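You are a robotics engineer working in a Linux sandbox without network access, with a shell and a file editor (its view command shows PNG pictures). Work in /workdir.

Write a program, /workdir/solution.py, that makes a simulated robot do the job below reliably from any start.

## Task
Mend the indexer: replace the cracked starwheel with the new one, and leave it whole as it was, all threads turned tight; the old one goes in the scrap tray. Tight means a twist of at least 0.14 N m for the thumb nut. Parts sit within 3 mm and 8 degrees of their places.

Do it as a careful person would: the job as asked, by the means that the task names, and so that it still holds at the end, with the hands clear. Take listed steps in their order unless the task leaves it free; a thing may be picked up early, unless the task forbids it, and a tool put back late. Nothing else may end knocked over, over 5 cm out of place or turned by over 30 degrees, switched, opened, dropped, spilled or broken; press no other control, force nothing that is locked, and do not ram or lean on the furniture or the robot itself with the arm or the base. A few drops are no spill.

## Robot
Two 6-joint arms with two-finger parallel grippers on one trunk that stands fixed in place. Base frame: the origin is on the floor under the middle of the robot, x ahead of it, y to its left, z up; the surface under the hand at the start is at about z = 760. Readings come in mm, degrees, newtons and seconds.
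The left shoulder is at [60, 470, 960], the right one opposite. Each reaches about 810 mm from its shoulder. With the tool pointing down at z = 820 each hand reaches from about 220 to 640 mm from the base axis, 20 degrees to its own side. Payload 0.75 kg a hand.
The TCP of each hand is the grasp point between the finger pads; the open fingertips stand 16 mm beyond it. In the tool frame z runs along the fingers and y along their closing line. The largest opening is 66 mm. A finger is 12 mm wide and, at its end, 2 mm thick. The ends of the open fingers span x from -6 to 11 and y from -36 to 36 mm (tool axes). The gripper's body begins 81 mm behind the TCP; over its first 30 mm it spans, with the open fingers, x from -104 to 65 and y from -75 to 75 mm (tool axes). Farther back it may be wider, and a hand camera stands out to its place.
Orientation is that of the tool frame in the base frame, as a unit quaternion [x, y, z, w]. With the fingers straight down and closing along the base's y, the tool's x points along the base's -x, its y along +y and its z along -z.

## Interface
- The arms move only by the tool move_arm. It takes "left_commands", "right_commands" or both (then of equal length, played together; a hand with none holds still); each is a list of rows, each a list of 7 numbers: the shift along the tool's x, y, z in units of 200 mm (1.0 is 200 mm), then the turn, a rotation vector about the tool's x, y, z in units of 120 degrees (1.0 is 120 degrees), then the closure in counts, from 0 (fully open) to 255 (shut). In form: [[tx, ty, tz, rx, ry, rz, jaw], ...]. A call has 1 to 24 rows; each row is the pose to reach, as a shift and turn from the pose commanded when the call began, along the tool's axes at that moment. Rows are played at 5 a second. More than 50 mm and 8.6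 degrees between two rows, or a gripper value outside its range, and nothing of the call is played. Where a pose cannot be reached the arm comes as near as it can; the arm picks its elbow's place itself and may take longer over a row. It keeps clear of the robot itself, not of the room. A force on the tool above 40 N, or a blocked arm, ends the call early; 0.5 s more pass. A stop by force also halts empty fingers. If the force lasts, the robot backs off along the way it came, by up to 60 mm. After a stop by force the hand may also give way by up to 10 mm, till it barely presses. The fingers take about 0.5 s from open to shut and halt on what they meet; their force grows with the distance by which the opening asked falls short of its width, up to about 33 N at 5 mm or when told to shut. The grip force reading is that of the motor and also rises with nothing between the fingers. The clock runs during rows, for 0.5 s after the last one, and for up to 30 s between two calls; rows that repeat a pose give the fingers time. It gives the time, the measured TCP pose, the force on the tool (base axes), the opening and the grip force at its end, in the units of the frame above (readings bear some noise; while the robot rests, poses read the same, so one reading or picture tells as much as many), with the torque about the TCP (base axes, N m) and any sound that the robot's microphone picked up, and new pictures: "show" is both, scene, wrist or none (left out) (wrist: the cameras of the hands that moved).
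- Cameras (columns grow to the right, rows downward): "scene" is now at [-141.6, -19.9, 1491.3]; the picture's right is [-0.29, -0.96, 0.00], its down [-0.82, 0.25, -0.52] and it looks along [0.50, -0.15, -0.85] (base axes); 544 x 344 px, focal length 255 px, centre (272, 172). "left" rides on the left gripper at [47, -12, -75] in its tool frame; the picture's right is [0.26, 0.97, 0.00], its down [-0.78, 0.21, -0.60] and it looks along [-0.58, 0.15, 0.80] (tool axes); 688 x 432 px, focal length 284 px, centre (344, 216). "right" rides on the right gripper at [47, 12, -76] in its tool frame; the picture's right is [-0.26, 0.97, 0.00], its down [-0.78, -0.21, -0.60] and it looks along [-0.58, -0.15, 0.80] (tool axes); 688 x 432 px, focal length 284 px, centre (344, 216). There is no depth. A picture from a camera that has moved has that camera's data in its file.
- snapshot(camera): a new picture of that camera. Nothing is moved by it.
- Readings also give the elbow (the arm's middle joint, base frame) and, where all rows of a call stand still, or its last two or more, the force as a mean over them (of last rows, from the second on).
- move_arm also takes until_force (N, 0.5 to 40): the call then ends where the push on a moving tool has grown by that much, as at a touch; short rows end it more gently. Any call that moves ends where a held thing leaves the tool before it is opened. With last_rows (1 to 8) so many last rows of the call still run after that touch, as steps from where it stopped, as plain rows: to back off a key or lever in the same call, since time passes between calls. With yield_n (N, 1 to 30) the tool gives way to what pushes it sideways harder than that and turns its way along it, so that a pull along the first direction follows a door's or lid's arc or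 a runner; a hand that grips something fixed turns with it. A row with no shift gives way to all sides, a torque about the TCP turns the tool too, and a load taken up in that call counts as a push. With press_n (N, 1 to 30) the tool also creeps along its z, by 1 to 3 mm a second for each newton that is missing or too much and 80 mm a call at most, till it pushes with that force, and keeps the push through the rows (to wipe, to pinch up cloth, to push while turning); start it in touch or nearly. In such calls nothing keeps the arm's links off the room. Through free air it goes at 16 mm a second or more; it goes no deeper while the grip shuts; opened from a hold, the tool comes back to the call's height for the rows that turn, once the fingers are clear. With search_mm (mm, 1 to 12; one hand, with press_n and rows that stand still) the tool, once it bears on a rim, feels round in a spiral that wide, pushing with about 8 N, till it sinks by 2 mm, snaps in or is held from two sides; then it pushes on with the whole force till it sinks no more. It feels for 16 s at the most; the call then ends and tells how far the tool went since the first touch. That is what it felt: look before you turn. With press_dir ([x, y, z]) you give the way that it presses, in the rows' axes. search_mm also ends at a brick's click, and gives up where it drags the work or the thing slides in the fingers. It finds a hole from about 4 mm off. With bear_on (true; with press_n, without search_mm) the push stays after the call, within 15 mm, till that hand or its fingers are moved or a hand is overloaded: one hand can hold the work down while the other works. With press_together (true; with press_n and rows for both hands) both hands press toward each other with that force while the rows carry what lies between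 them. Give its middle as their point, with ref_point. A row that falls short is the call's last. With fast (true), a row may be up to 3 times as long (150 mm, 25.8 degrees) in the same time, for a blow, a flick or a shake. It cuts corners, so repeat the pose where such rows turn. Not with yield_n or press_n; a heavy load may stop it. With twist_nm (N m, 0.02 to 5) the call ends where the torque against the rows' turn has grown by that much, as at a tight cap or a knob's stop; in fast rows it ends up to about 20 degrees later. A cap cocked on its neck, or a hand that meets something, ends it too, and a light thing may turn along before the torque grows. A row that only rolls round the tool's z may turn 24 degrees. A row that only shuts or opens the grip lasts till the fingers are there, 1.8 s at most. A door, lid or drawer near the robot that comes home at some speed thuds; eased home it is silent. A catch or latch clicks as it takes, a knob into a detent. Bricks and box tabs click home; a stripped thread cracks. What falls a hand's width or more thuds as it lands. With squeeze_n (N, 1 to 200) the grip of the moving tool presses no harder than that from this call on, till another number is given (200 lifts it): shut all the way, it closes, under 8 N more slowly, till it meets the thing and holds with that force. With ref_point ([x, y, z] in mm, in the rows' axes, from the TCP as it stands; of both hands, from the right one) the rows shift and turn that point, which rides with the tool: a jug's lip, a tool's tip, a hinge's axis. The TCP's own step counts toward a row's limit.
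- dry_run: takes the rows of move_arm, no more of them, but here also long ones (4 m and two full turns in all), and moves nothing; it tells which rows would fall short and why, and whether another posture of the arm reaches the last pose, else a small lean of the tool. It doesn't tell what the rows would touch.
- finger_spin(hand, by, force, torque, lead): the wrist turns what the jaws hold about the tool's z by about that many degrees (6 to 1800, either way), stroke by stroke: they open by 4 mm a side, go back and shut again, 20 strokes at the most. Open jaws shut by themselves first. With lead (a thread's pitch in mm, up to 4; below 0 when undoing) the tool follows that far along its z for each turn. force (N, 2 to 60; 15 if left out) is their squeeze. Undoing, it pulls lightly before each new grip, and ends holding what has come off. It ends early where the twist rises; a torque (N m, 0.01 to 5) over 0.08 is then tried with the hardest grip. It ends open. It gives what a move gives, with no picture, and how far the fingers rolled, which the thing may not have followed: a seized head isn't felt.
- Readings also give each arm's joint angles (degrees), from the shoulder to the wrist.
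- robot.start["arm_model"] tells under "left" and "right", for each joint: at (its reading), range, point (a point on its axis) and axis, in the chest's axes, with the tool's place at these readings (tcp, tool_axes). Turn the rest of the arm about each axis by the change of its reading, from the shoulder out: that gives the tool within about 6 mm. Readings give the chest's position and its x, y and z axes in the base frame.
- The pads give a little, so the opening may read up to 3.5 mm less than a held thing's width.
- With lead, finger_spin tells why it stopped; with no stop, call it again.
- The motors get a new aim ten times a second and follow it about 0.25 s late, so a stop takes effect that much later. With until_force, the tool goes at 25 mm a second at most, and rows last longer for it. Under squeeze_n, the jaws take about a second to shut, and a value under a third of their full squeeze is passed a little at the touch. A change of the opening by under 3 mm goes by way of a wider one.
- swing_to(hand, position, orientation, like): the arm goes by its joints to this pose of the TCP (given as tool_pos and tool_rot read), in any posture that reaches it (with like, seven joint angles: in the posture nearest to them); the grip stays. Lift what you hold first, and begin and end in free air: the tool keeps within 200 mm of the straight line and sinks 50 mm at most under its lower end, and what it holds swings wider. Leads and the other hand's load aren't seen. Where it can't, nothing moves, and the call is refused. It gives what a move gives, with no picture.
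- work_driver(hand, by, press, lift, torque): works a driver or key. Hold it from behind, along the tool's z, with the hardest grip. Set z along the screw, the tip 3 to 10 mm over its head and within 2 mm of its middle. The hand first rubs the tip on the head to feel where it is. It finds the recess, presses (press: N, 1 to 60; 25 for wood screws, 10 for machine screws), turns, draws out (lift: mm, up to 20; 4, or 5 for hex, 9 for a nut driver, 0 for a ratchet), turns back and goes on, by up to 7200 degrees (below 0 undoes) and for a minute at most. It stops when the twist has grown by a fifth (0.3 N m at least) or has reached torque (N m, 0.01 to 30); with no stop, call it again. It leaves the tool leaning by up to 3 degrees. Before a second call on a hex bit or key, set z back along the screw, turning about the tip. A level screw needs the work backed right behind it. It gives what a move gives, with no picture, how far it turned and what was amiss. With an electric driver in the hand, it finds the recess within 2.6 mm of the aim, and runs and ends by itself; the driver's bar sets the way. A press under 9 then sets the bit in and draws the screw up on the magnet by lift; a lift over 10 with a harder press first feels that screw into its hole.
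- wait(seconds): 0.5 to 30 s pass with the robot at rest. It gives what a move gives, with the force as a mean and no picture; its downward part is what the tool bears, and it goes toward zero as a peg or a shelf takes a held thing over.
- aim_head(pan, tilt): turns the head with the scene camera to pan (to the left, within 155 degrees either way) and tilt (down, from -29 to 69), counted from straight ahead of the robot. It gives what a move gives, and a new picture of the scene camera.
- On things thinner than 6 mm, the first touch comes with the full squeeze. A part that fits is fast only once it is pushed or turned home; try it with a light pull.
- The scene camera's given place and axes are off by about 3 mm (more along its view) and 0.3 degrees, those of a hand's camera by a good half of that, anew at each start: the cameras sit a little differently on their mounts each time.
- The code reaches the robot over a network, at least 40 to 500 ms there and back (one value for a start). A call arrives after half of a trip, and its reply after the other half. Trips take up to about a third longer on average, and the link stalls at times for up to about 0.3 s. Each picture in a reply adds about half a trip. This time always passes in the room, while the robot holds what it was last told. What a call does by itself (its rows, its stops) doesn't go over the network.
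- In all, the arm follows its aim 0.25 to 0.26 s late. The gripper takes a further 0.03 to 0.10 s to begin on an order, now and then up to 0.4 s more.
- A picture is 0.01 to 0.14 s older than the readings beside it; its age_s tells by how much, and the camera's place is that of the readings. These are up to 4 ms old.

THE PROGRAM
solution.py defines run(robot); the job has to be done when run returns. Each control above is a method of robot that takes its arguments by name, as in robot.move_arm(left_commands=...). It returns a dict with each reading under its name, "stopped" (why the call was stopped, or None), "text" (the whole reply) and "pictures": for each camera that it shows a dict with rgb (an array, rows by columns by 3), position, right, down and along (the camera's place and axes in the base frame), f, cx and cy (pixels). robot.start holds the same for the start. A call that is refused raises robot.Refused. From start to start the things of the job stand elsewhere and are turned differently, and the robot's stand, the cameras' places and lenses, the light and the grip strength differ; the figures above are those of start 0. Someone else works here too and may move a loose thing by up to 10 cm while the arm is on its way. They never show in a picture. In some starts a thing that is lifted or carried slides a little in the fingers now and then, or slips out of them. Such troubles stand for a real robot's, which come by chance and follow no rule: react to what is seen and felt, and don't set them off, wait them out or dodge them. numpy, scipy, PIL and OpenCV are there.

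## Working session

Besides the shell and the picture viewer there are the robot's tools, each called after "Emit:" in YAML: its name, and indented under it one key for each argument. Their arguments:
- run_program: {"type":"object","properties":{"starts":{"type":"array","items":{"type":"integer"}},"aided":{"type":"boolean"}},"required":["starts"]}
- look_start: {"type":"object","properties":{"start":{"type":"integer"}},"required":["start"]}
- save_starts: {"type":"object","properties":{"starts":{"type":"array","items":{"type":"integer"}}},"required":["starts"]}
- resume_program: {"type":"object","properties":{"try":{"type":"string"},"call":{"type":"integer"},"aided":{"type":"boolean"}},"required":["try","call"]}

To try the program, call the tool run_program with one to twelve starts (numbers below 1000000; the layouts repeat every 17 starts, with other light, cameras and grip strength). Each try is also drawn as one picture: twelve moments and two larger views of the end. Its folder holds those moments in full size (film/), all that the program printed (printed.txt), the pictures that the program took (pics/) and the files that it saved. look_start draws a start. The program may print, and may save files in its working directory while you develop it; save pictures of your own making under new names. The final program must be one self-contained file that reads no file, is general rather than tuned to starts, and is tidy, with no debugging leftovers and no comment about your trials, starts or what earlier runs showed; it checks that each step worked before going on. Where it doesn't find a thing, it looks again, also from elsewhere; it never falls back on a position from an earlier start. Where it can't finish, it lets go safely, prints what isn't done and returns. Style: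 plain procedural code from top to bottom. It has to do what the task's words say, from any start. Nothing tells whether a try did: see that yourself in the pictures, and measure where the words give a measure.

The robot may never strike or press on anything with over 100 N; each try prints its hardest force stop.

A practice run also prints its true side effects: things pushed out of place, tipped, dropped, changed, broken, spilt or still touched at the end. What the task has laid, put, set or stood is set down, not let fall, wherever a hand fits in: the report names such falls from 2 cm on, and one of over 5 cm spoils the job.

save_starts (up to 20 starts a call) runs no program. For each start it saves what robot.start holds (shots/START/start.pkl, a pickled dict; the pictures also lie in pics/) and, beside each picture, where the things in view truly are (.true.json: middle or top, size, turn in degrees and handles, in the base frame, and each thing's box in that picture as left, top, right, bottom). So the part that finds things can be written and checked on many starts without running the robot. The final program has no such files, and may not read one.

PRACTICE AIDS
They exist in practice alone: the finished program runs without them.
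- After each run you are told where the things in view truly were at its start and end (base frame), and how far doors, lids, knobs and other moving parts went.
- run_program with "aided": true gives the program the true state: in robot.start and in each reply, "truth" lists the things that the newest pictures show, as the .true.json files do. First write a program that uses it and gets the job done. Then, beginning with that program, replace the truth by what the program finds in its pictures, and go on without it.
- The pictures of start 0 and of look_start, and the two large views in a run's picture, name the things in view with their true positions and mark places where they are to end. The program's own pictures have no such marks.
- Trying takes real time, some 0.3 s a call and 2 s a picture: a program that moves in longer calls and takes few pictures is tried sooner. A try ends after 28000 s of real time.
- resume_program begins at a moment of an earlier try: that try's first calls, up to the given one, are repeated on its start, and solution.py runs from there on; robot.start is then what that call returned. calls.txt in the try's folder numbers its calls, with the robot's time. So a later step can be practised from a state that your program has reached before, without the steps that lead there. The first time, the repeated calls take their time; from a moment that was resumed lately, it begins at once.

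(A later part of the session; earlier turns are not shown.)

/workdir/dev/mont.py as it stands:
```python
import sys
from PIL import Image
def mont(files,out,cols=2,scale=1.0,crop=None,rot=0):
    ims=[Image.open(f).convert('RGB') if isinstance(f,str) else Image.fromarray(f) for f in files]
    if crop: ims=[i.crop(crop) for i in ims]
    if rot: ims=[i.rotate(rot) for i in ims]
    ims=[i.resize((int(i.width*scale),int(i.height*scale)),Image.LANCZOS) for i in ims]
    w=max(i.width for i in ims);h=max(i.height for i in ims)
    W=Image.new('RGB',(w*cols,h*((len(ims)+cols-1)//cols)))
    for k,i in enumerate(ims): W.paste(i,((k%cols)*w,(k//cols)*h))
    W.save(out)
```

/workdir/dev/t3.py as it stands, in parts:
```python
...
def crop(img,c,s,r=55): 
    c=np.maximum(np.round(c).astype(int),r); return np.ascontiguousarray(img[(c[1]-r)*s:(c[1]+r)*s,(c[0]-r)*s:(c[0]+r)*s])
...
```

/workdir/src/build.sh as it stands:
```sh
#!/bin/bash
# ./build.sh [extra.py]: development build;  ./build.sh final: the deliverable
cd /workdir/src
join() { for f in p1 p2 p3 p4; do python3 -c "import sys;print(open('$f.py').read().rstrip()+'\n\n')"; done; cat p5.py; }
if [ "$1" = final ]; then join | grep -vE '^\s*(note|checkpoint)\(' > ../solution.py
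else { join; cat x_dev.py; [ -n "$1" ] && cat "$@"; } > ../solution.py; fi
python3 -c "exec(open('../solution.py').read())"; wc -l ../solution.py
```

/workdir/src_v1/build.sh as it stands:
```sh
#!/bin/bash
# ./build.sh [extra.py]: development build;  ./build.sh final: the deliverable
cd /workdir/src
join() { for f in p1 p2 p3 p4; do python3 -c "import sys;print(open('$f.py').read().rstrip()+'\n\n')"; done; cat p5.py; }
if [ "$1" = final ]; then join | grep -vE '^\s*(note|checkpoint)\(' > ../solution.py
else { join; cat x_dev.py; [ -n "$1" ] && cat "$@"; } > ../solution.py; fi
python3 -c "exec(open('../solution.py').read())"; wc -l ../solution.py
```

View /workdir/dev/last.png

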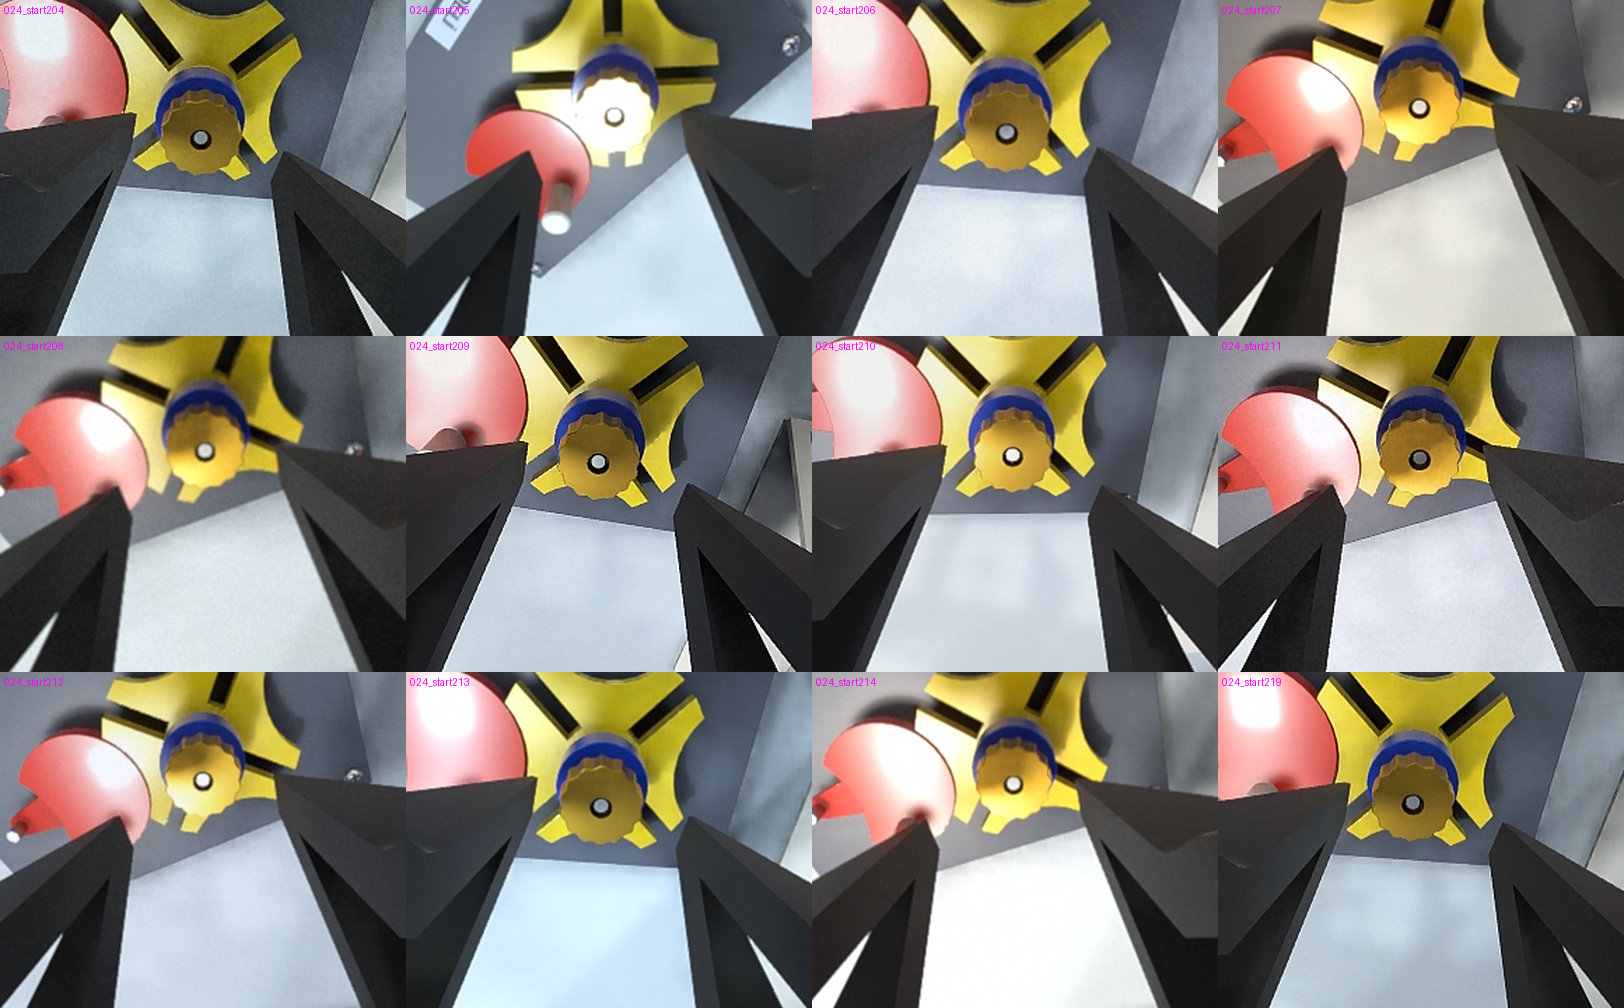

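```bash
cd /workdir/src; ./build.sh
```

```text
1252 ../solution.py
```

Emit:
run_program:
  starts: [208,209]
  aided: true

```text
start 208: the program ran to its end; ended at 622 s after 426 calls; force stops 0; side effects: none; picture: runs/025_start208/film.png
truly, at the start (base frame, mm): new starwheel middle [480.0, -241.0, 770.0], turned -161.0 degrees; thrust collar middle [460.0, -38.0, 817.0], turned -90.0 degrees; thumb nut middle [460.0, -38.0, 831.0], turned -90.0 degrees; cracked starwheel middle [460.0, -38.0, 801.0], turned -90.0 degrees; scrap tray top [370.0, 120.0, 764.0], turned -90.0 degrees; scrap tray middle [370.0, 120.0, 771.0], turned -90.0 degrees; driver disc middle [462.0, -95.0, 794.0], turned to 0.0 degrees (shut 0.0, open 360.0); indexer leaflet middle [545.0, 297.0, 893.0], turned -91.0 degrees
truly, at the end (base frame, mm): new starwheel middle [460.0, -38.0, 801.0], turned -91.0 degrees; thrust collar middle [460.0, -38.0, 817.0], turned -92.0 degrees; thumb nut middle [460.0, -38.0, 831.0], turned -112.0 degrees; cracked starwheel middle [373.0, 113.0, 774.0], turned -90.0 degrees; scrap tray top [370.0, 119.0, 764.0], turned -90.0 degrees; scrap tray middle [370.0, 119.0, 771.0], turned -90.0 degrees; indexer leaflet middle [545.0, 297.0, 893.0], turned -91.0 degrees; driver disc middle [462.0, -95.0, 794.0], turned to 2.5 degrees (shut 0.0, open 360.0)
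truly, parts that move: driver disc turns from 0 (shut) to 360 (open) degrees: 0 at the start, 0 to 2.5 on the way, 2.5 at the end
The indexer is mended and the cracked starwheel is in the scrap tray.

start 209: the program ran to its end; ended at 764 s after 390 calls; force stops 0; side effects: none; picture: runs/025_start209/film.png
truly, at the start (base frame, mm): new starwheel middle [332.0, -176.0, 770.0], turned 133.0 degrees; thrust collar middle [410.0, 62.0, 817.0], turned -90.0 degrees; thumb nut middle [410.0, 62.0, 831.0], turned -90.0 degrees; cracked starwheel middle [410.0, 62.0, 801.0], turned -90.0 degrees; scrap tray top [320.0, 220.0, 764.0], turned -90.0 degrees; indexer leaflet middle [499.0, 359.0, 893.0], turned -90.0 degrees; driver disc middle [412.0, 5.0, 794.0], turned to 0.0 degrees (shut 0.0, open 360.0); scrap tray middle [320.0, 220.0, 771.0], turned -90.0 degrees
truly, at the end (base frame, mm): new starwheel middle [410.0, 62.0, 801.0], turned -179.0 degrees; thrust collar middle [410.0, 62.0, 817.0], turned -91.0 degrees; thumb nut middle [410.0, 62.0, 831.0], turned -89.0 degrees; cracked starwheel middle [322.0, 215.0, 774.0], turned -90.0 degrees; scrap tray top [320.0, 220.0, 764.0], turned -90.0 degrees; scrap tray middle [320.0, 220.0, 771.0], turned -90.0 degrees; indexer leaflet middle [499.0, 359.0, 893.0], turned -90.0 degrees; driver disc middle [412.0, 5.0, 794.0], turned to -1.2 degrees (shut 0.0, open 360.0)
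truly, parts that move: driver disc turns from 0 (shut) to 360 (open) degrees: 0 at the start, -1.2 to 0 on the way, -1.2 at the end
The indexer is mended and the cracked starwheel is in the scrap tray.
```

```bash
cd /workdir; for s in 208 209; do ls runs/024_start$s/pics/*.png | xargs -n1 basename | tr '\n' ' '; echo; done; cat > dev/seq.py <<'E'
import sys,glob,os
sys.path.insert(0,'/workdir/dev')
from PIL import Image, ImageDraw
import numpy as np
from mont import mont
d=sys.argv[1]; a,b=int(sys.argv[2]),int(sys.argv[3])
ims=[]
for f in sorted(glob.glob(d+'/pics/*.png')):
    n=int(os.path.basename(f)[:3])
    if a<=n<=b:
        im=Image.open(f).convert('RGB')
        im=im.crop((130,0,560,310)).resize((301,217),Image.LANCZOS) if 'scene' not in f else im.resize((301,217))
        ImageDraw.Draw(im).text((4,4),os.path.basename(f),fill=(255,0,255))
        ims.append(np.array(im))
mont(ims,'/workdir/dev/seq.png',cols=6)
E
python3 dev/seq.py runs/024_start208 10 600
```

```text
000_left.png 000_right.png 000_scene.png 008_scene.png 014_right.png 016_right.png 021_right.png 163_right.png 167_right.png 170_right.png 173_right.png 182_right.png 185_right.png 187_right.png 198_right.png 203_right.png 206_right.png 211_right.png 222_right.png 227_right.png 230_right.png 238_right.png 257_left.png 260_left.png 263_left.png 265_left.png 270_left.png 279_left.png 286_right.png 290_right.png 292_right.png 299_right.png 308_right.png 317_right.png 329_right.png 331_right.png 338_right.png 348_right.png 352_right.png 355_right.png 357_right.png 365_right.png 375_right.png 381_right.png 386_right.png 389_right.png 391_right.png 397_right.png 400_right.png 528_right.png 
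000_left.png 000_right.png 000_scene.png 007_scene.png 013_left.png 016_left.png 021_left.png 137_left.png 148_left.png 151_left.png 154_left.png 161_left.png 172_left.png 176_left.png 179_left.png 187_left.png 191_left.png 199_left.png 208_right.png 213_right.png 216_right.png 218_right.png 240_left.png 243_left.png 246_left.png 252_left.png 258_left.png 267_left.png 271_left.png 274_left.png 276_left.png 279_left.png 283_left.png 291_left.png 294_left.png 301_left.png 304_left.png 307_left.png 309_left.png 316_left.png 319_left.png 326_left.png 329_left.png 331_left.png 333_left.png 339_scene.png 340_scene.png 341_scene.png 346_left.png 349_left.png 357_left.png 359_left.png 361_left.png 364_left.png 370_scene.png 371_scene.png 372_scene.png 377_left.png 380_left.png 387_left.png 390_left.png 392_left.png 394_left.png 400_scene.png 401_scene.png 402_scene.png 407_left.png 410_left.png 455_left.png 458_left.png 461_left.png 565_left.png 
```

View /workdir/dev/seq.png

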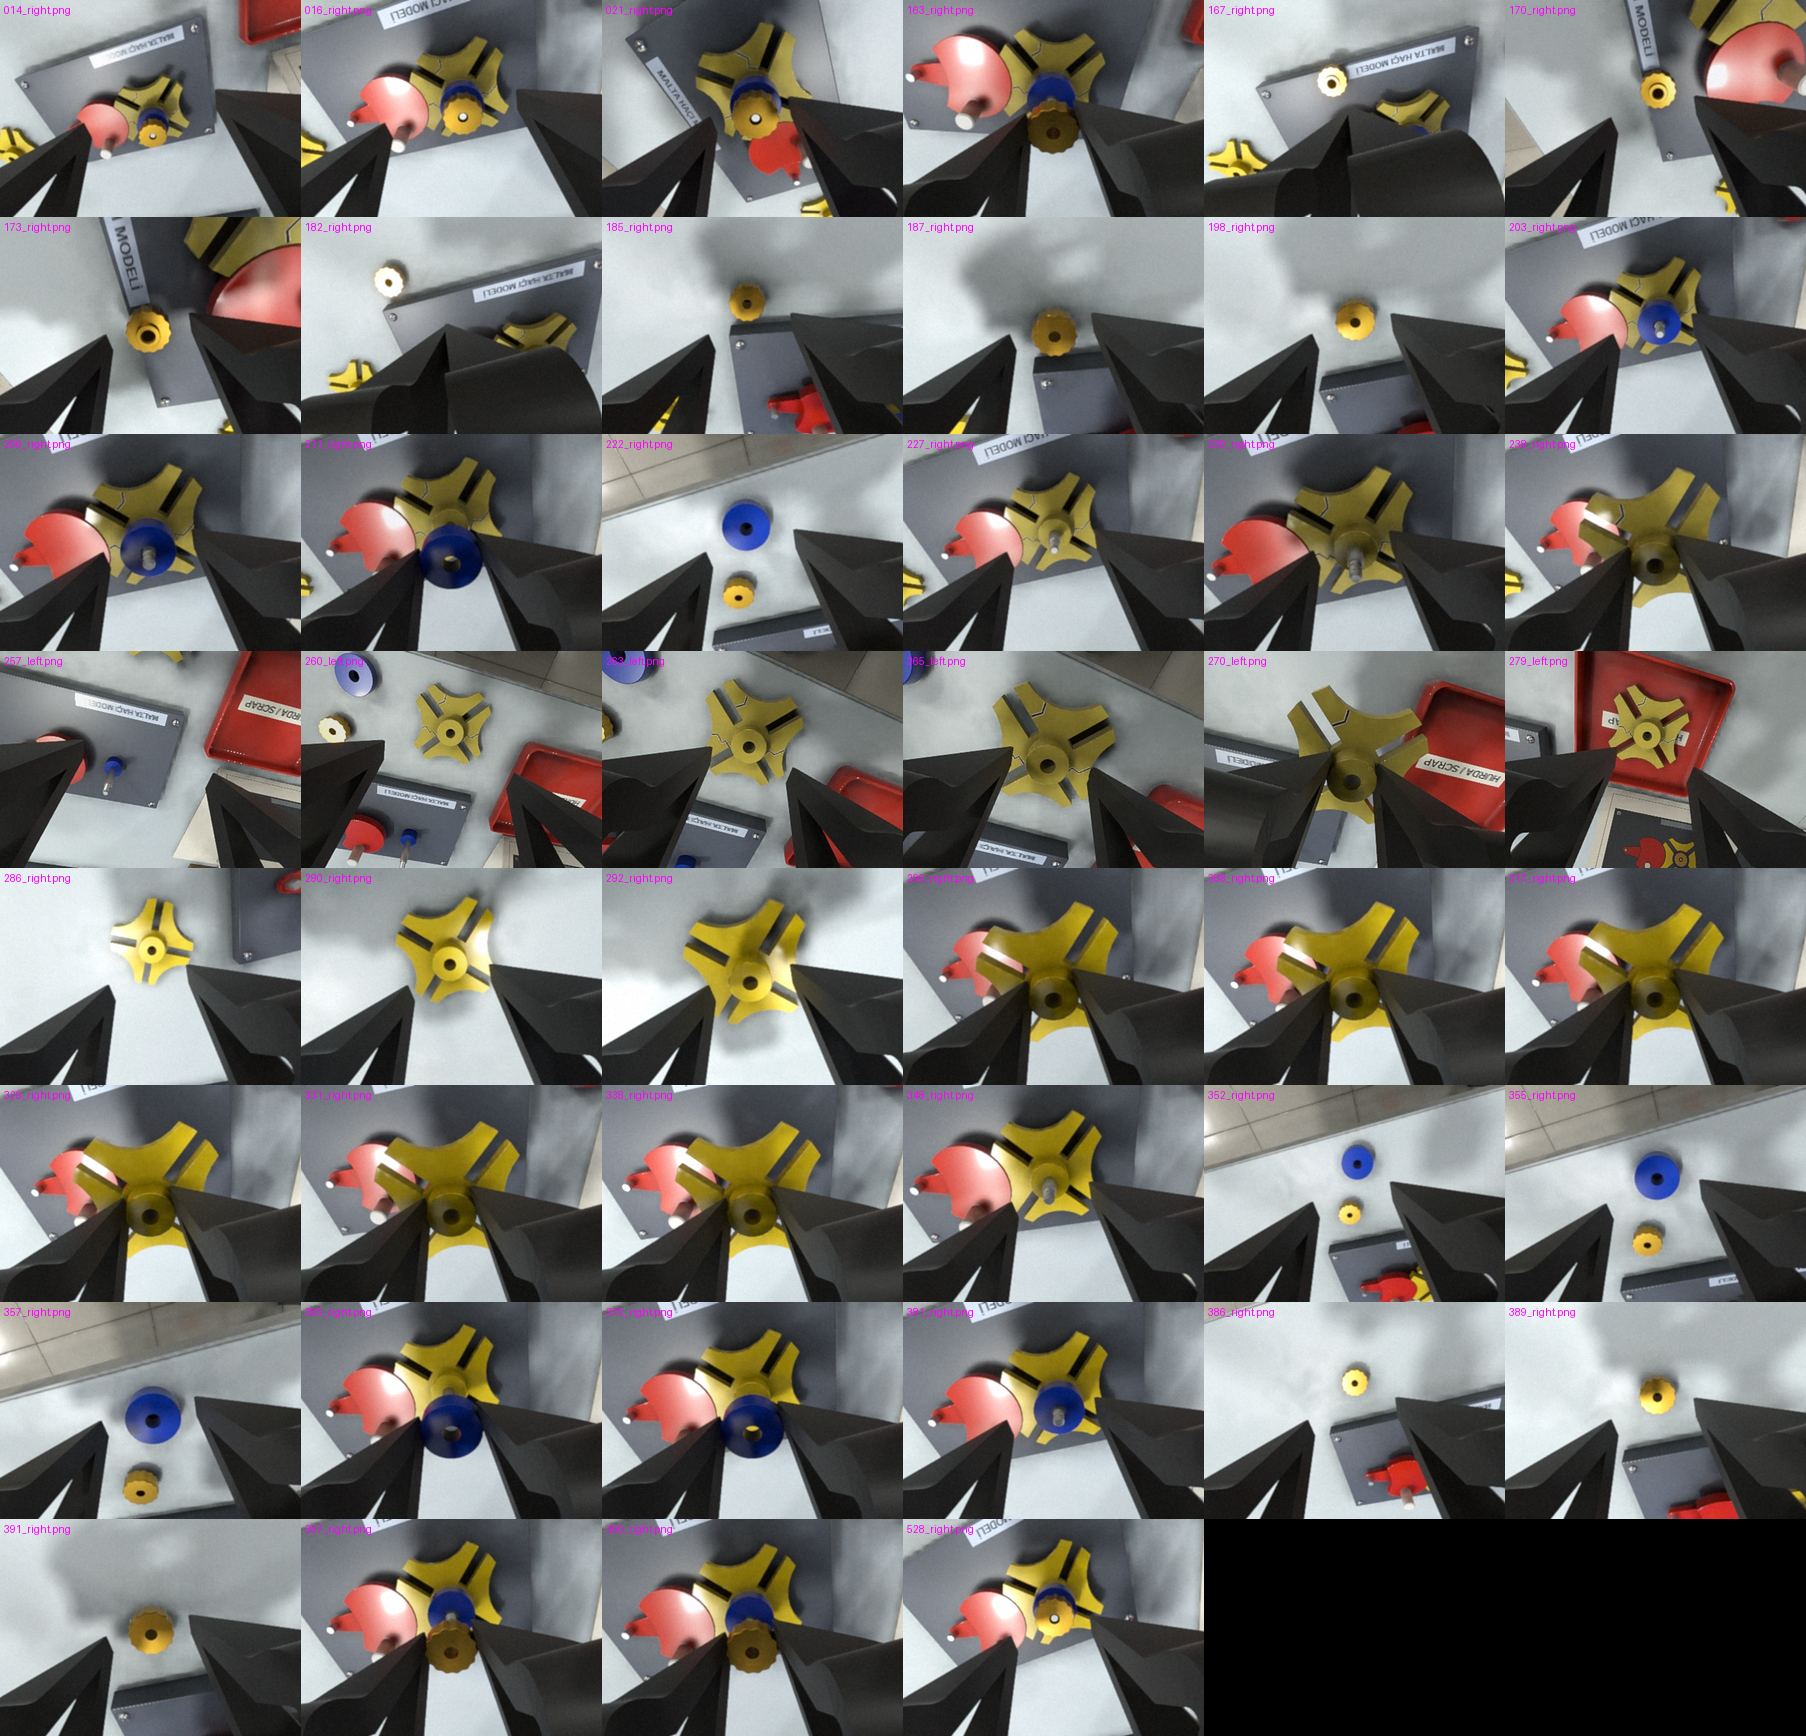

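```bash
cd /workdir; python3 dev/seq.py runs/024_start209 270 600
```

```text
(no output)
```

View /workdir/dev/seq.png

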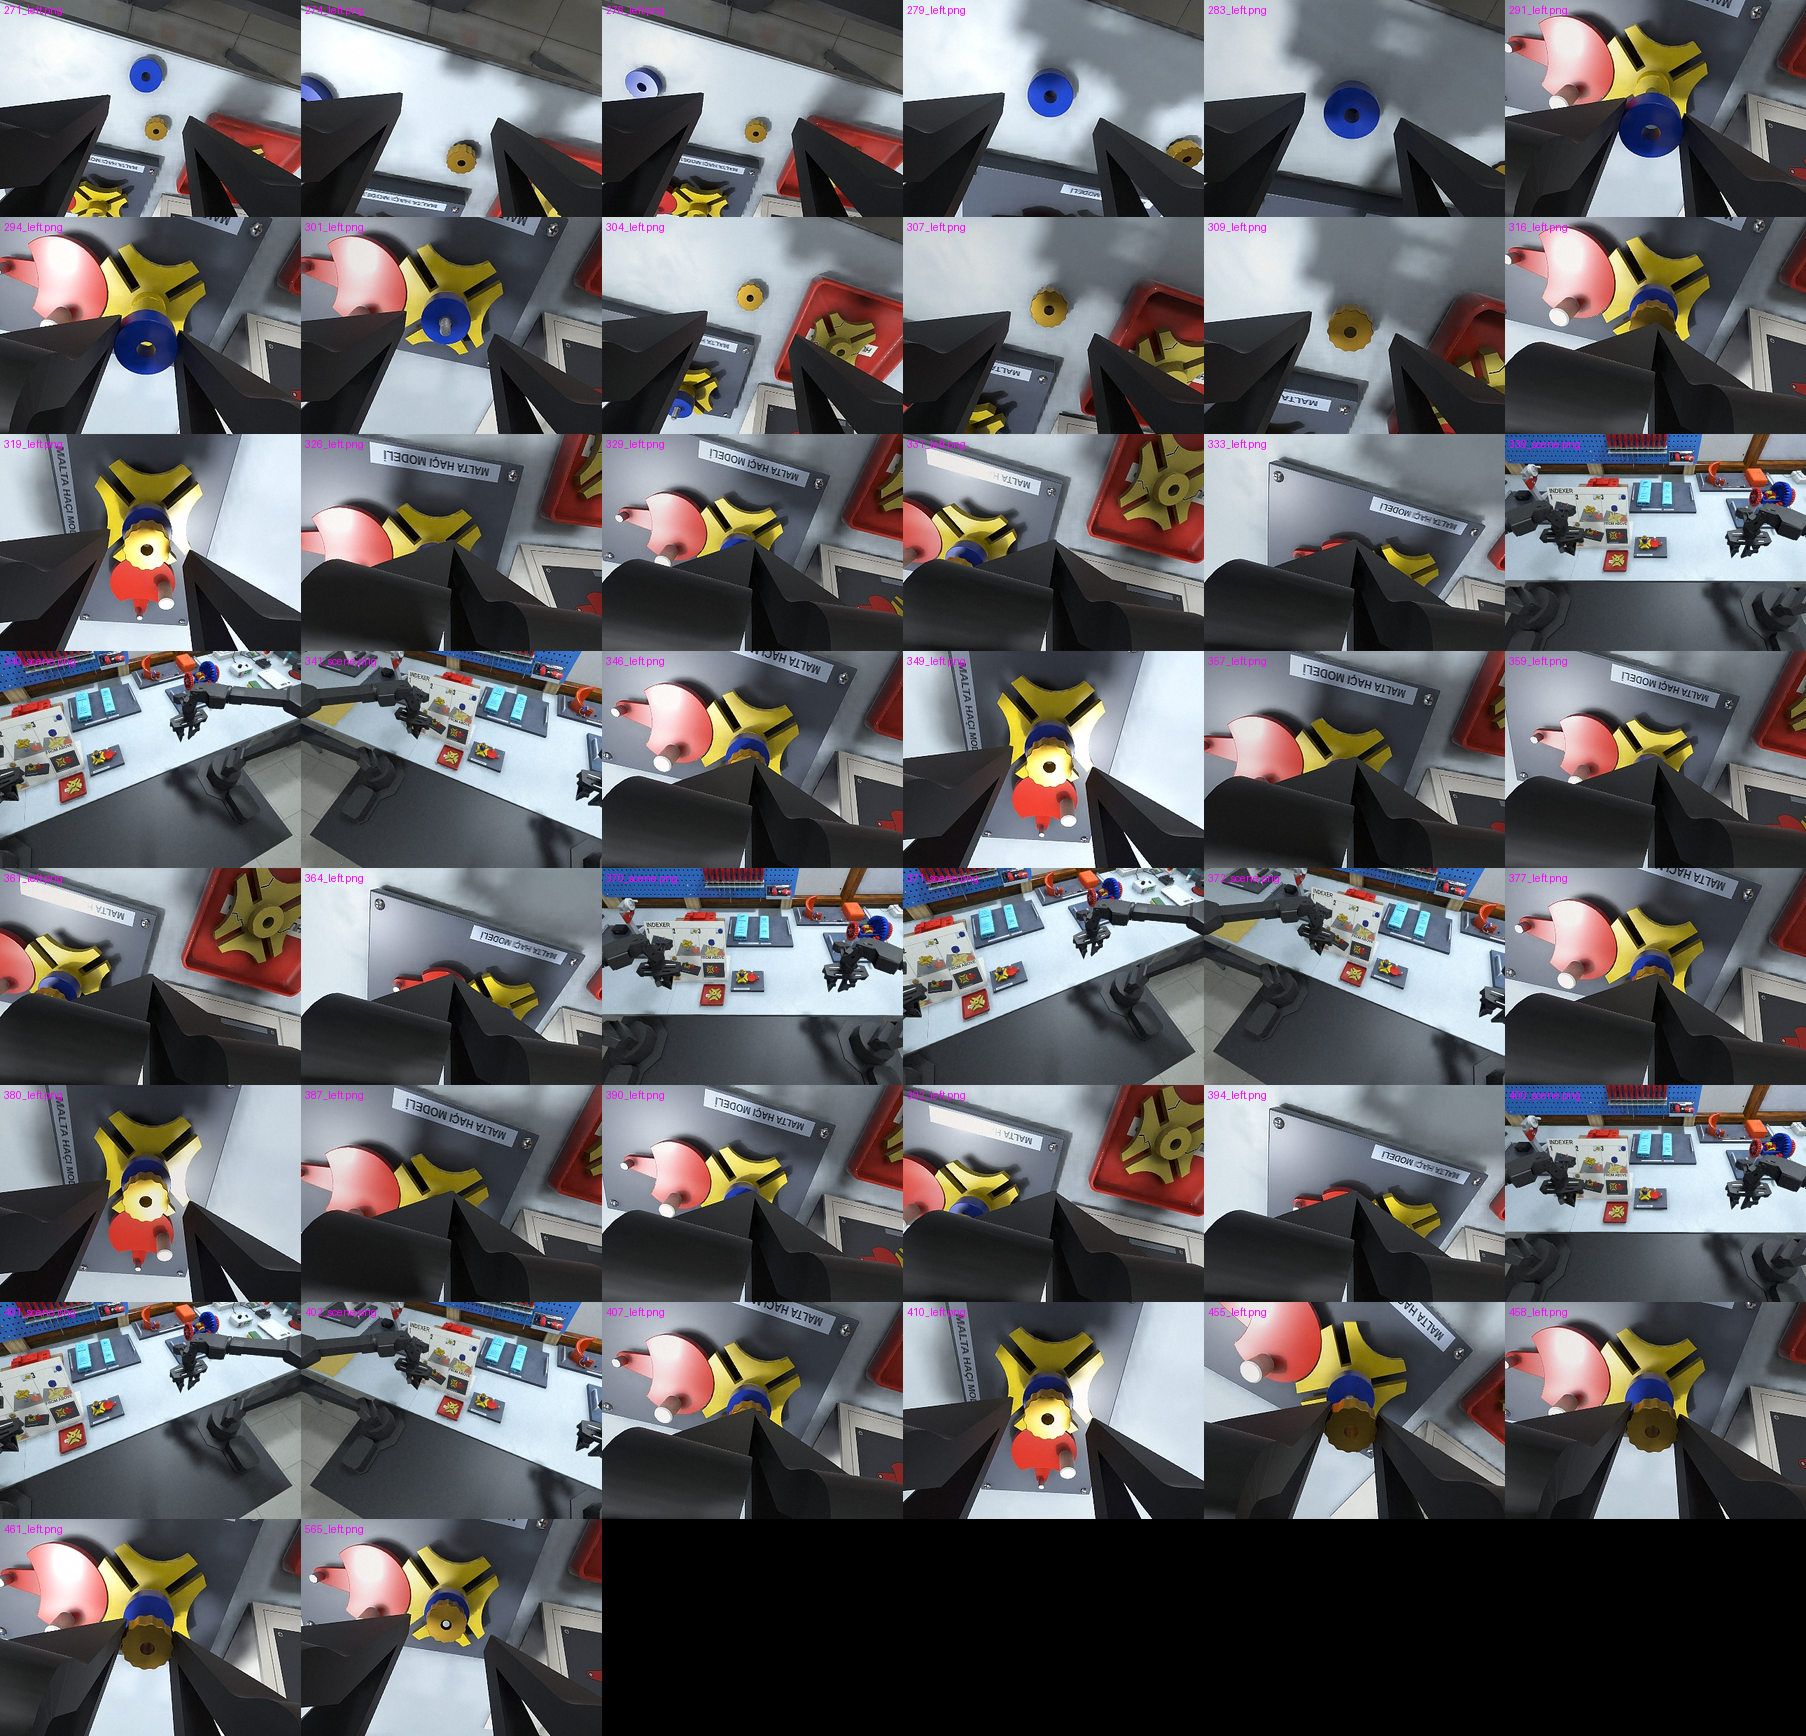

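```bash
cd /workdir; cat dev/ev.py; python3 dev/ev.py runs/019* runs/020* runs/021* runs/022* runs/025* 2>&1 | cut -c1-200 | head -90
```

```text
import sys,pickle,glob,numpy as np
from scipy.spatial.transform import Rotation
N=('thumb nut','thrust collar','cracked starwheel','new starwheel','scrap tray')
def events(d):
    start,log=pickle.load(open(d+'/log.pkl','rb'))
    prev=start; last={}; out=[]; rel={}
    for i,(name,kw,r) in enumerate(log,1):
        if 'left_grip_width' not in r: 
            r={**prev,**r}
        T={t['name']:t for t in r.get('truth',[]) if 'centre' in t and t['name'] in N}
        for h in ('left','right'):
            a,b=prev[h+'_grip_width'],r[h+'_grip_width']
            if a>15 and b<12: out.append(f'{i} t={r["time"]:.0f} {h} grip {a}->{b}')
        for n,t in T.items():
            c=np.array(t['centre'])
            near=[h for h in ('left','right') if np.linalg.norm(np.array(r[h+'_tool_pos'])-c)<45 or np.linalg.norm(np.array(prev[h+'_tool_pos'])-c)<45]
            if n in last and not near and np.linalg.norm(c-last[n][0])>4 and not last[n][1]: out.append(f'{i} t={r["time"]:.0f} {n} moved {last[n][0]} -> {c} tilt {t["tilt"]}')
            last[n]=(c,bool(near))
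            if t['tilt']>4: 
                if rel.get(n,0)<=4: out.append(f'{i} {n} tilt {t["tilt"]} at {c}')
            rel[n]=t['tilt']
        if r.get('sound'): out.append(f'{i} sound {r["sound"]}')
        if r.get('stopped') and 'torque' not in r['stopped']: out.append(f'{i} stop {r["stopped"]}')
        prev=r
    return out
for d in sys.argv[1:]:
    try: e=events(d)
    except FileNotFoundError: continue
    if e: print(d); [print('   ',x) for x in e[:10]]
runs/020_start11
    171 thumb nut tilt 16 at [311. 150. 772.]
    171 cracked starwheel tilt 16 at [331. 165. 784.]
runs/020_start12
    177 thumb nut tilt 11 at [311. 145. 772.]
    177 cracked starwheel tilt 11 at [328. 161. 785.]
runs/020_start13
    177 thumb nut tilt 10 at [309. 148. 772.]
    177 cracked starwheel tilt 10 at [332. 166. 785.]
runs/020_start14
    155 thumb nut tilt 9 at [310. 144. 771.]
    155 cracked starwheel tilt 9 at [325. 170. 785.]
runs/020_start16
    178 thumb nut tilt 6 at [312. 146. 771.]
    178 cracked starwheel tilt 6 at [328. 161. 786.]
runs/020_start17
    175 thumb nut tilt 10 at [309. 148. 772.]
    175 cracked starwheel tilt 10 at [329. 161. 785.]
runs/020_start2
    180 thumb nut tilt 9 at [308. 149. 772.]
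    180 cracked starwheel tilt 9 at [328. 166. 786.]
runs/020_start8
    238 t=329 new starwheel moved [ 422. -256.  770.] -> [ 383. -317.  770.] tilt 0
runs/020_start9
    167 cracked starwheel tilt 5 at [411.  11. 843.]
    171 cracked starwheel tilt 5 at [313.  71. 859.]
    176 thumb nut tilt 15 at [310. 142. 772.]
    176 cracked starwheel tilt 15 at [326. 165. 784.]
runs/021_start23
    262 t=487 left grip 23.7->0.0
    262 stop stopped in row 9 (left hand): the held thing left the tool; the commanded pose is now the measured one
runs/021_start26
    185 t=296 new starwheel moved [ 338. -243.  770.] -> [ 282. -316.  770.] tilt 0
runs/022_start100
    239 t=358 thrust collar moved [296.  87. 766.] -> [304.  48. 766.] tilt 1
    240 t=358 thrust collar moved [304.  48. 766.] -> [309.  21. 766.] tilt 0
    241 t=359 thrust collar moved [309.  21. 766.] -> [311.  10. 766.] tilt 0
runs/022_start102
    196 t=282 new starwheel moved [ 362. -214.  770.] -> [ 376. -279.  770.] tilt 0
    197 t=282 new starwheel moved [ 376. -279.  770.] -> [ 381. -298.  770.] tilt 0
runs/022_start108
    171 t=246 new starwheel moved [ 438. -118.  770.] -> [436. -63. 770.] tilt 0
runs/022_start110
    254 t=366 new starwheel moved [ 422. -256.  770.] -> [ 467. -322.  770.] tilt 0
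    255 t=366 new starwheel moved [ 467. -322.  770.] -> [ 469. -326.  770.] tilt 0
runs/025_start208
    193 t=274 cracked starwheel moved [321. -13. 770.] -> [324. -49. 770.] tilt 0
runs/025_start209
    107 t=209 left grip 23.2->10.2
    107 thumb nut tilt 84 at [368.  77. 797.]
    108 t=210 thumb nut moved [368.  77. 797.] -> [304.  62. 767.] tilt 0
    108 stop stopped in row 1 (left hand): the held thing left the tool; the commanded pose is now the measured one
```

```bash
cd /workdir; for d in runs/024_*; do echo $d $(ls $d/pics/*.png | wc -l) $(ls $d/pics/*scene.png | wc -l); done; python3 - <<'E'
import sys; sys.path.insert(0,'dev')
from mont import mont
d='runs/024_start208/pics/'; e='runs/024_start209/pics/'
mont([d+'163_right.png',d+'173_right.png',d+'187_right.png',e+'309_left.png',e+'319_left.png',e+'410_left.png'],'dev/m.png',cols=3,scale=2.2,crop=(230,90,460,280))
E
```

```text
runs/024_start204 42 2
runs/024_start205 40 2
runs/024_start206 48 2
runs/024_start207 43 2
runs/024_start208 50 2
runs/024_start209 72 11
runs/024_start210 40 2
runs/024_start211 40 2
runs/024_start212 40 2
runs/024_start213 46 2
runs/024_start214 40 2
runs/024_start219 43 2
```

View /workdir/dev/m.png

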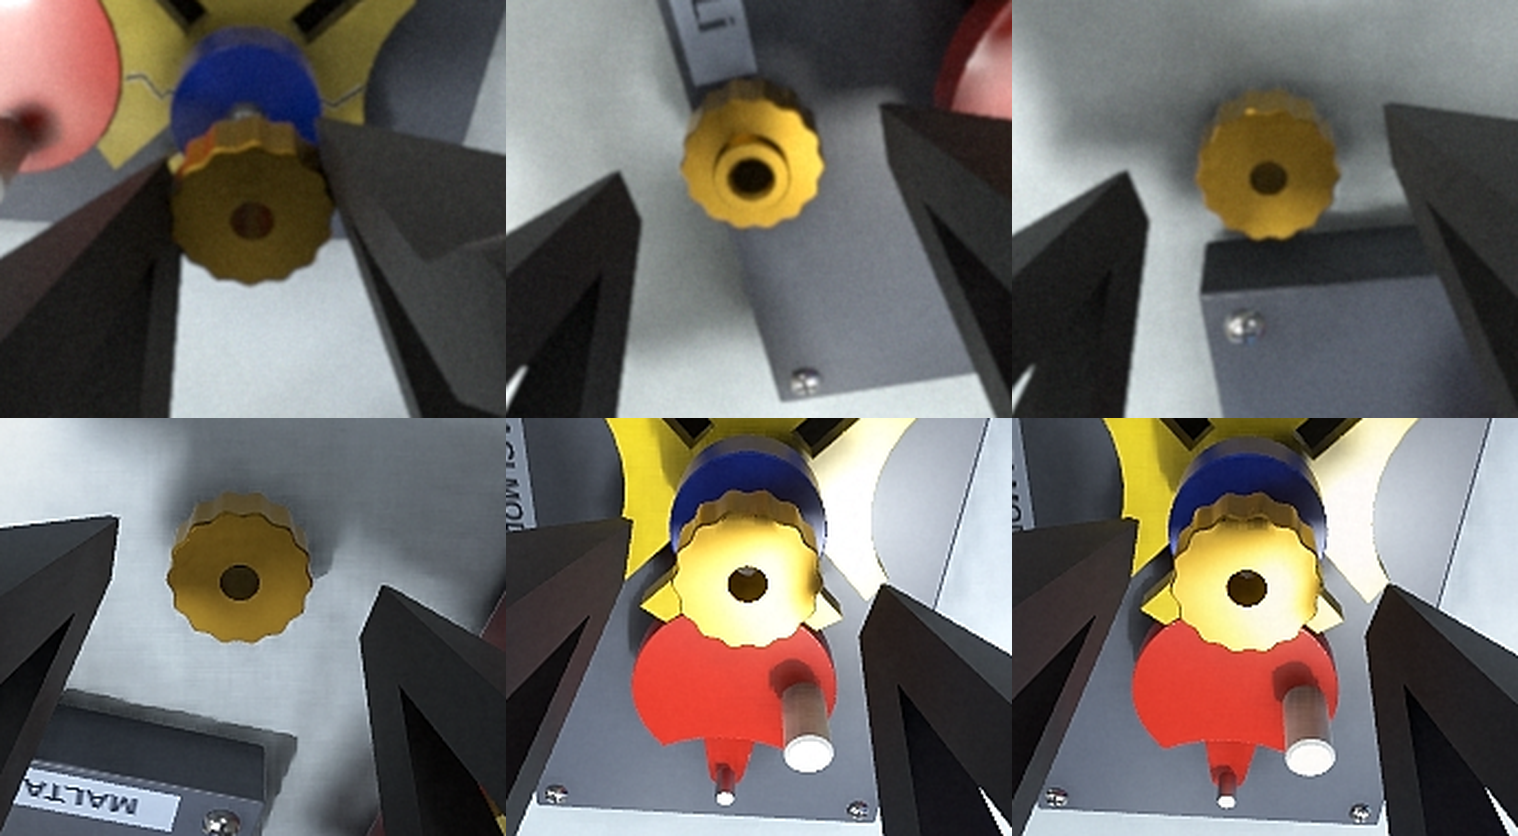

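```bash
cd /workdir; grep -nE "^(9[0-9]|10[0-9]|11[0-9]) " runs/025_start209/notes.txt | cut -c1-190; python3 - <<'E'
import pickle,numpy as np
for d,a,b in (('025_start209',96,110),('021_start23',250,264)):
    start,log=pickle.load(open(f'runs/{d}/log.pkl','rb'))
    print(d)
    for i,(name,kw,r) in enumerate(log,1):
        if a<=i<=b and 'left_grip_width' in r:
            t=[t for t in r.get('truth',[]) if t['name']=='thumb nut']
            rows=kw.get('left_commands',[])
            print(i,name,len(rows),r['time'],r['left_tool_pos'],r['left_grip_width'],r['left_gripper_force'],(t[0]['centre'],t[0]['tilt']) if t else None, r.get('stopped'))
E
```

```text
38:91 grasp thumb nut 23.10 [  0.6   0.  -19.5  -0.1  -0.2  -0. ]
39:92 undo 15 23.10 [-0.07, -0.05, -0.11] (410.0, 62.0, 69.0, 33.0, 0)
40:95 grasp thumb nut 23.20 [ -0.8   0.  -21.4  -0.3  -0.2  -0.7]
41:96 undo 16 23.20 [-0.07, -0.22, -0.09] (410.0, 62.0, 69.0, 154.0, 0)
42:97 pull 8 0.30 [-1.3, 2.8, -16.5] (410.0, 62.0, 69.0, 155.0, 0)
43:101 grasp thumb nut 23.20 [ -0.2   0.  -19.    0.2  -0.4  -0.2]
44:102 undo 17 23.20 [0.0, 0.01, -0.09] (410.0, 62.0, 70.0, -86.0, 0)
45:103 pull 8 4.60 [1.6, -0.1, -4.4] (409.0, 62.0, 74.0, -85.0, 1)
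46:104 pull 14 11.21 [0.1, 0.8, -4.4] (409.0, 63.0, 81.0, -85.0, 1)
47:105 lift [-1.1  0.7 88.5  2.   0.4 19.8] [-1.6, 1.3, -3.0] (409.0, 62.0, 88.0, -85.0, 2)
48:106 held 0.85 [ -0.7   0.1 -18.9   0.1  -0.4   9.5]
49:106 site 0.84 [ 0.3  0.2 -0.   0.1 -0.6 -0.1] [4.4 0.9 0.9 1.7 0.2 1. ]
50:108 STOP stopped in row 1 (left hand): the held thing left the tool; the commanded pose is now the measured one
51:108       move l [374.5  76.6 870.5] [-72.9  30.   -2.2  -1.   -0.3 -20. ] [-5.1, 6.0, -0.3] 0.00
52:110 sight thumb nut 0.41 [359.5  77.9 760.3   0.   -0.   24.5] (304.0, 62.0, 0.0, -91.0, 0)
53:112 sight thumb nut 0.00 [389.8  80.7 798.8   0.    0.   18.8] (304.0, 62.0, 0.0, -91.0, 0)
54:112 sight thumb nut 0.97 [307.   60.1 758.7   0.1   0.   -0.9] (304.0, 62.0, 0.0, -91.0, 0)
55:115 closer thumb nut 0.97 [306.5  61.1 761.    0.1  -0.   -0.6]
56:118 closer thumb nut 0.94 [307.4  61.4 760.3   0.1  -0.1  -0.9]
025_start209
96 move_arm 6 189.0 [410.1, 60.6, 850.0] 23.2 32.9 ([410.0, 62.0, 836.0], 0) None
97 move_arm 4 190.8 [409.7, 60.7, 850.3] 23.2 33.2 ([410.0, 62.0, 836.0], 0) None
98 move_arm 2 192.3 [410.1, 60.7, 850.0] 23.2 32.6 ([410.0, 62.0, 836.0], 0) None
99 move_arm 3 194.1 [409.2, 60.8, 848.1] 38.2 0.1 ([410.0, 62.0, 836.0], 0) None
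100 move_arm 7 196.5 [409.5, 61.0, 848.1] 38.2 0.0 ([410.0, 62.0, 836.0], 0) None
101 move_arm 3 198.3 [409.1, 59.8, 847.8] 23.2 32.8 ([410.0, 62.0, 836.0], 0) None
102 move_arm 6 200.5 [409.5, 60.4, 848.2] 23.2 33.8 ([410.0, 62.0, 837.0], 0) None
103 move_arm 4 202.3 [409.2, 60.7, 852.8] 23.2 32.6 ([409.0, 62.0, 841.0], 1) None
104 move_arm 4 204.2 [408.6, 60.8, 859.4] 23.2 32.9 ([409.0, 63.0, 848.0], 1) None
105 move_arm 3 206.0 [408.8, 60.4, 866.6] 23.2 33.5 ([409.0, 62.0, 855.0], 2) None
107 move_arm 4 209.0 [371.9, 74.4, 867.7] 10.2 0.1 ([368.0, 77.0, 797.0], 84) None
108 move_arm 6 210.2 [370.1, 75.7, 869.6] 0.0 24.1 ([304.0, 62.0, 767.0], 0) stopped in row 1 (left hand): the held thing left the tool; the commanded pose is now the measured one
109 move_arm 3 211.9 [361.5, 74.4, 881.5] 0.0 24.5 ([304.0, 62.0, 767.0], 0) None
021_start23
251 move_arm 3 470.3 [370.1, 111.2, 872.6] 43.5 0.1 ([297.0, 115.0, 767.0], 0) None
252 move_arm 5 472.2 [288.1, 118.2, 886.0] 43.5 0.0 ([297.0, 115.0, 767.0], 0) None
254 move_arm 3 474.5 [287.5, 118.4, 886.5] 41.6 0.1 ([297.0, 115.0, 767.0], 0) None
255 move_arm 5 476.5 [296.4, 119.2, 826.3] 41.6 0.1 ([297.0, 115.0, 767.0], 0) None
257 move_arm 3 478.8 [296.6, 115.9, 798.7] 41.6 0.1 ([297.0, 115.0, 767.0], 0) None
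259 move_arm 5 481.4 [295.9, 116.7, 780.9] 41.6 0.0 ([297.0, 115.0, 767.0], 0) None
260 move_arm 1 482.6 [296.5, 117.5, 780.4] 41.6 0.0 ([297.0, 115.0, 767.0], 0) None
261 move_arm 3 484.3 [296.6, 117.7, 780.1] 23.7 32.9 ([297.0, 116.0, 767.0], 1) None
262 move_arm 16 487.1 [296.3, 118.1, 826.7] 0.0 25.3 ([297.0, 124.0, 767.0], 0) stopped in row 9 (left hand): the held thing left the tool; the commanded pose is now the measured one
263 move_arm 4 488.8 [285.6, 119.5, 881.7] 0.0 25.6 ([297.0, 124.0, 767.0], 0) None
```

```bash
cd /workdir; for d in runs/019* runs/021* runs/022* runs/025*; do echo -n "$(basename $d): "; grep " held " $d/notes.txt | awk '{printf "%s ", $0}' | sed -E 's/[0-9]+ held [0-9.]+ \[ *([-0-9.]+) +([-0-9.]+) +([-0-9.]+)[^]]*\]/(\1,\3)/g'; echo; done | cut -c1-230
```

```text
019_start1: 
019_start15: 
019_start4: 
021_start17: (0.9,-20.) (-0.3,-18.6) (0.1,-25.8) (-0.1,-25.2) (-0.1,-25.2) (0.4,-18.2) (0.4,-18.2) (-0.3,-19.9) (-0.3,-19.9) 
021_start19: (-1.7,-20.4) (1.,-19.7) (-0.6,-26.3) (-0.1,-28.) (-0.2,-28.) (0.5,-18.4) (0.5,-18.3) (-0.,-20.) (-0.2,-19.8) 
021_start22: (-1.9,-19.9) (1.1,-20.6) (-0.1,-27.7) (-0.6,-27.5) (-0.6,-27.5) (-0.2,-18.5) (-0.3,-18.4) (-1.1,-19.) (-1.3,-18.9) 
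021_start23: (-0.2,-20.2) (0.4,-18.5) (2.7,-26.5) (0.2,-26.2) (0.2,-26.1) (0.1,-26.1) (0.2,-18.6) (0.1,-18.6) 262 STOP stopped in row 9 (left hand): the held thing left the tool; the commanded pose is now the measured one (0.6,-18
021_start26: (-1.9,-21.2) (1.9,-20.5) (-0.7,-27.) (0.5,-25.9) (0.5,-25.9) (-0.9,-19.6) (-0.8,-19.7) (-0.1,-20.1) (-0.1,-20.) 
021_start28: (1.7,-18.1) (1.,-18.8) (-0.9,-25.9) (0.7,-25.7) (0.7,-25.7) (0.7,-25.7) (0.7,-17.5) (0.7,-17.5) (-0.6,-19.) (-0.7,-18.9) 
022_start100: (-0.3,-21.5) (-0.7,-21.2) (0.2,-27.3) (0.4,-27.2) (0.4,-27.2) (-0.3,-18.5) (-0.4,-18.5) (0.1,-19.1) (-0.,-18.9) 
022_start101: (-0.2,-19.7) (1.3,-20.1) (0.1,-27.2) (0.5,-25.4) (0.4,-25.4) (-0.1,-18.) (-0.2,-17.9) (-0.4,-20.) (-0.5,-19.9) 
022_start102: (-1.5,-20.3) (-0.,-19.8) (0.2,-25.9) (-0.2,-27.1) (-0.3,-27.1) (0.3,-18.) (0.3,-18.) (0.3,-17.9) (0.7,-19.8) (0.4,-19.5) 
022_start103: (-0.5,-19.7) (-0.5,-20.8) (-0.5,-28.1) (0.2,-25.5) (0.2,-25.4) (-0.4,-18.9) (-0.5,-18.9) (-1.4,-19.1) (-1.6,-18.8) 
022_start104: (-0.8,-19.1) (0.6,-17.5) (-0.5,-26.5) (-0.3,-25.4) (-0.3,-25.4) (-0.2,-19.7) (-0.2,-19.7) (1.9,-19.1) (2.,-19.1) 
022_start105: (-0.4,-18.) (-0.3,-19.6) (0.2,-25.6) (0.4,-26.4) (0.4,-26.4) (-0.,-18.8) (-0.1,-18.8) (0.,-19.6) (-0.1,-19.5) 
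022_start106: (-0.2,-18.) (0.1,-19.8) (-0.,-27.7) (-0.4,-26.9) (-0.4,-26.9) (-0.1,-19.1) (-0.1,-19.) (0.4,-19.7) (0.3,-19.5) 
022_start107: (-1.,-19.6) (0.9,-20.9) (-0.3,-28.1) (-0.1,-25.1) (-0.1,-25.1) (0.1,-18.5) (0.1,-18.5) (-1.,-19.7) (-1.1,-19.5) 
022_start108: (0.4,-19.2) (0.2,-18.8) (-0.7,-27.7) (0.1,-26.) (0.1,-25.9) (-0.4,-18.7) (-0.3,-18.8) (-0.3,-18.7) (0.3,-19.7) (0.2,-19.5) 
022_start109: (-0.4,-20.2) (1.4,-19.1) (-1.,-26.5) (0.4,-27.1) (0.4,-27.1) (1.,-18.4) (1.,-18.4) (-0.5,-19.) (-0.7,-18.8) 
022_start110: (1.3,-21.) (0.7,-21.1) (-0.8,-27.3) (-0.3,-27.3) (-0.3,-27.3) (1.,-17.4) (1.,-17.4) (1.,-17.4) (-0.3,-19.6) (-0.3,-19.5) 
022_start111: (-0.7,-21.2) (0.1,-19.9) (-0.3,-29.7) (-0.1,-26.8) (-0.1,-26.7) (2.5,-18.6) (2.3,-18.4) (2.2,-18.3) (0.4,-20.8) (0.1,-20.5) 
025_start208: (0.6,-19.) (-0.4,-17.7) (0.3,-27.) (0.1,-26.4) (0.,-26.4) (-0.2,-20.2) (-0.2,-20.3) (-0.3,-19.) (-0.6,-18.7) (-0.6,-18.5) 
025_start209: (-0.7,-18.9) 108 STOP stopped in row 1 (left hand): the held thing left the tool; the commanded pose is now the measured one (-0.4,-18.8) (-1.2,-25.6) (-0.3,-27.2) (-0.3,-27.2) (-0.5,-18.9) (-0.5,-18.9) (0.5,-19.1) (grep: runs/019_start1/notes.txt: No such file or directory
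grep: runs/019_start15/notes.txt: No such file or directory
grep: runs/019_start4/notes.txt: No such file or directory
```

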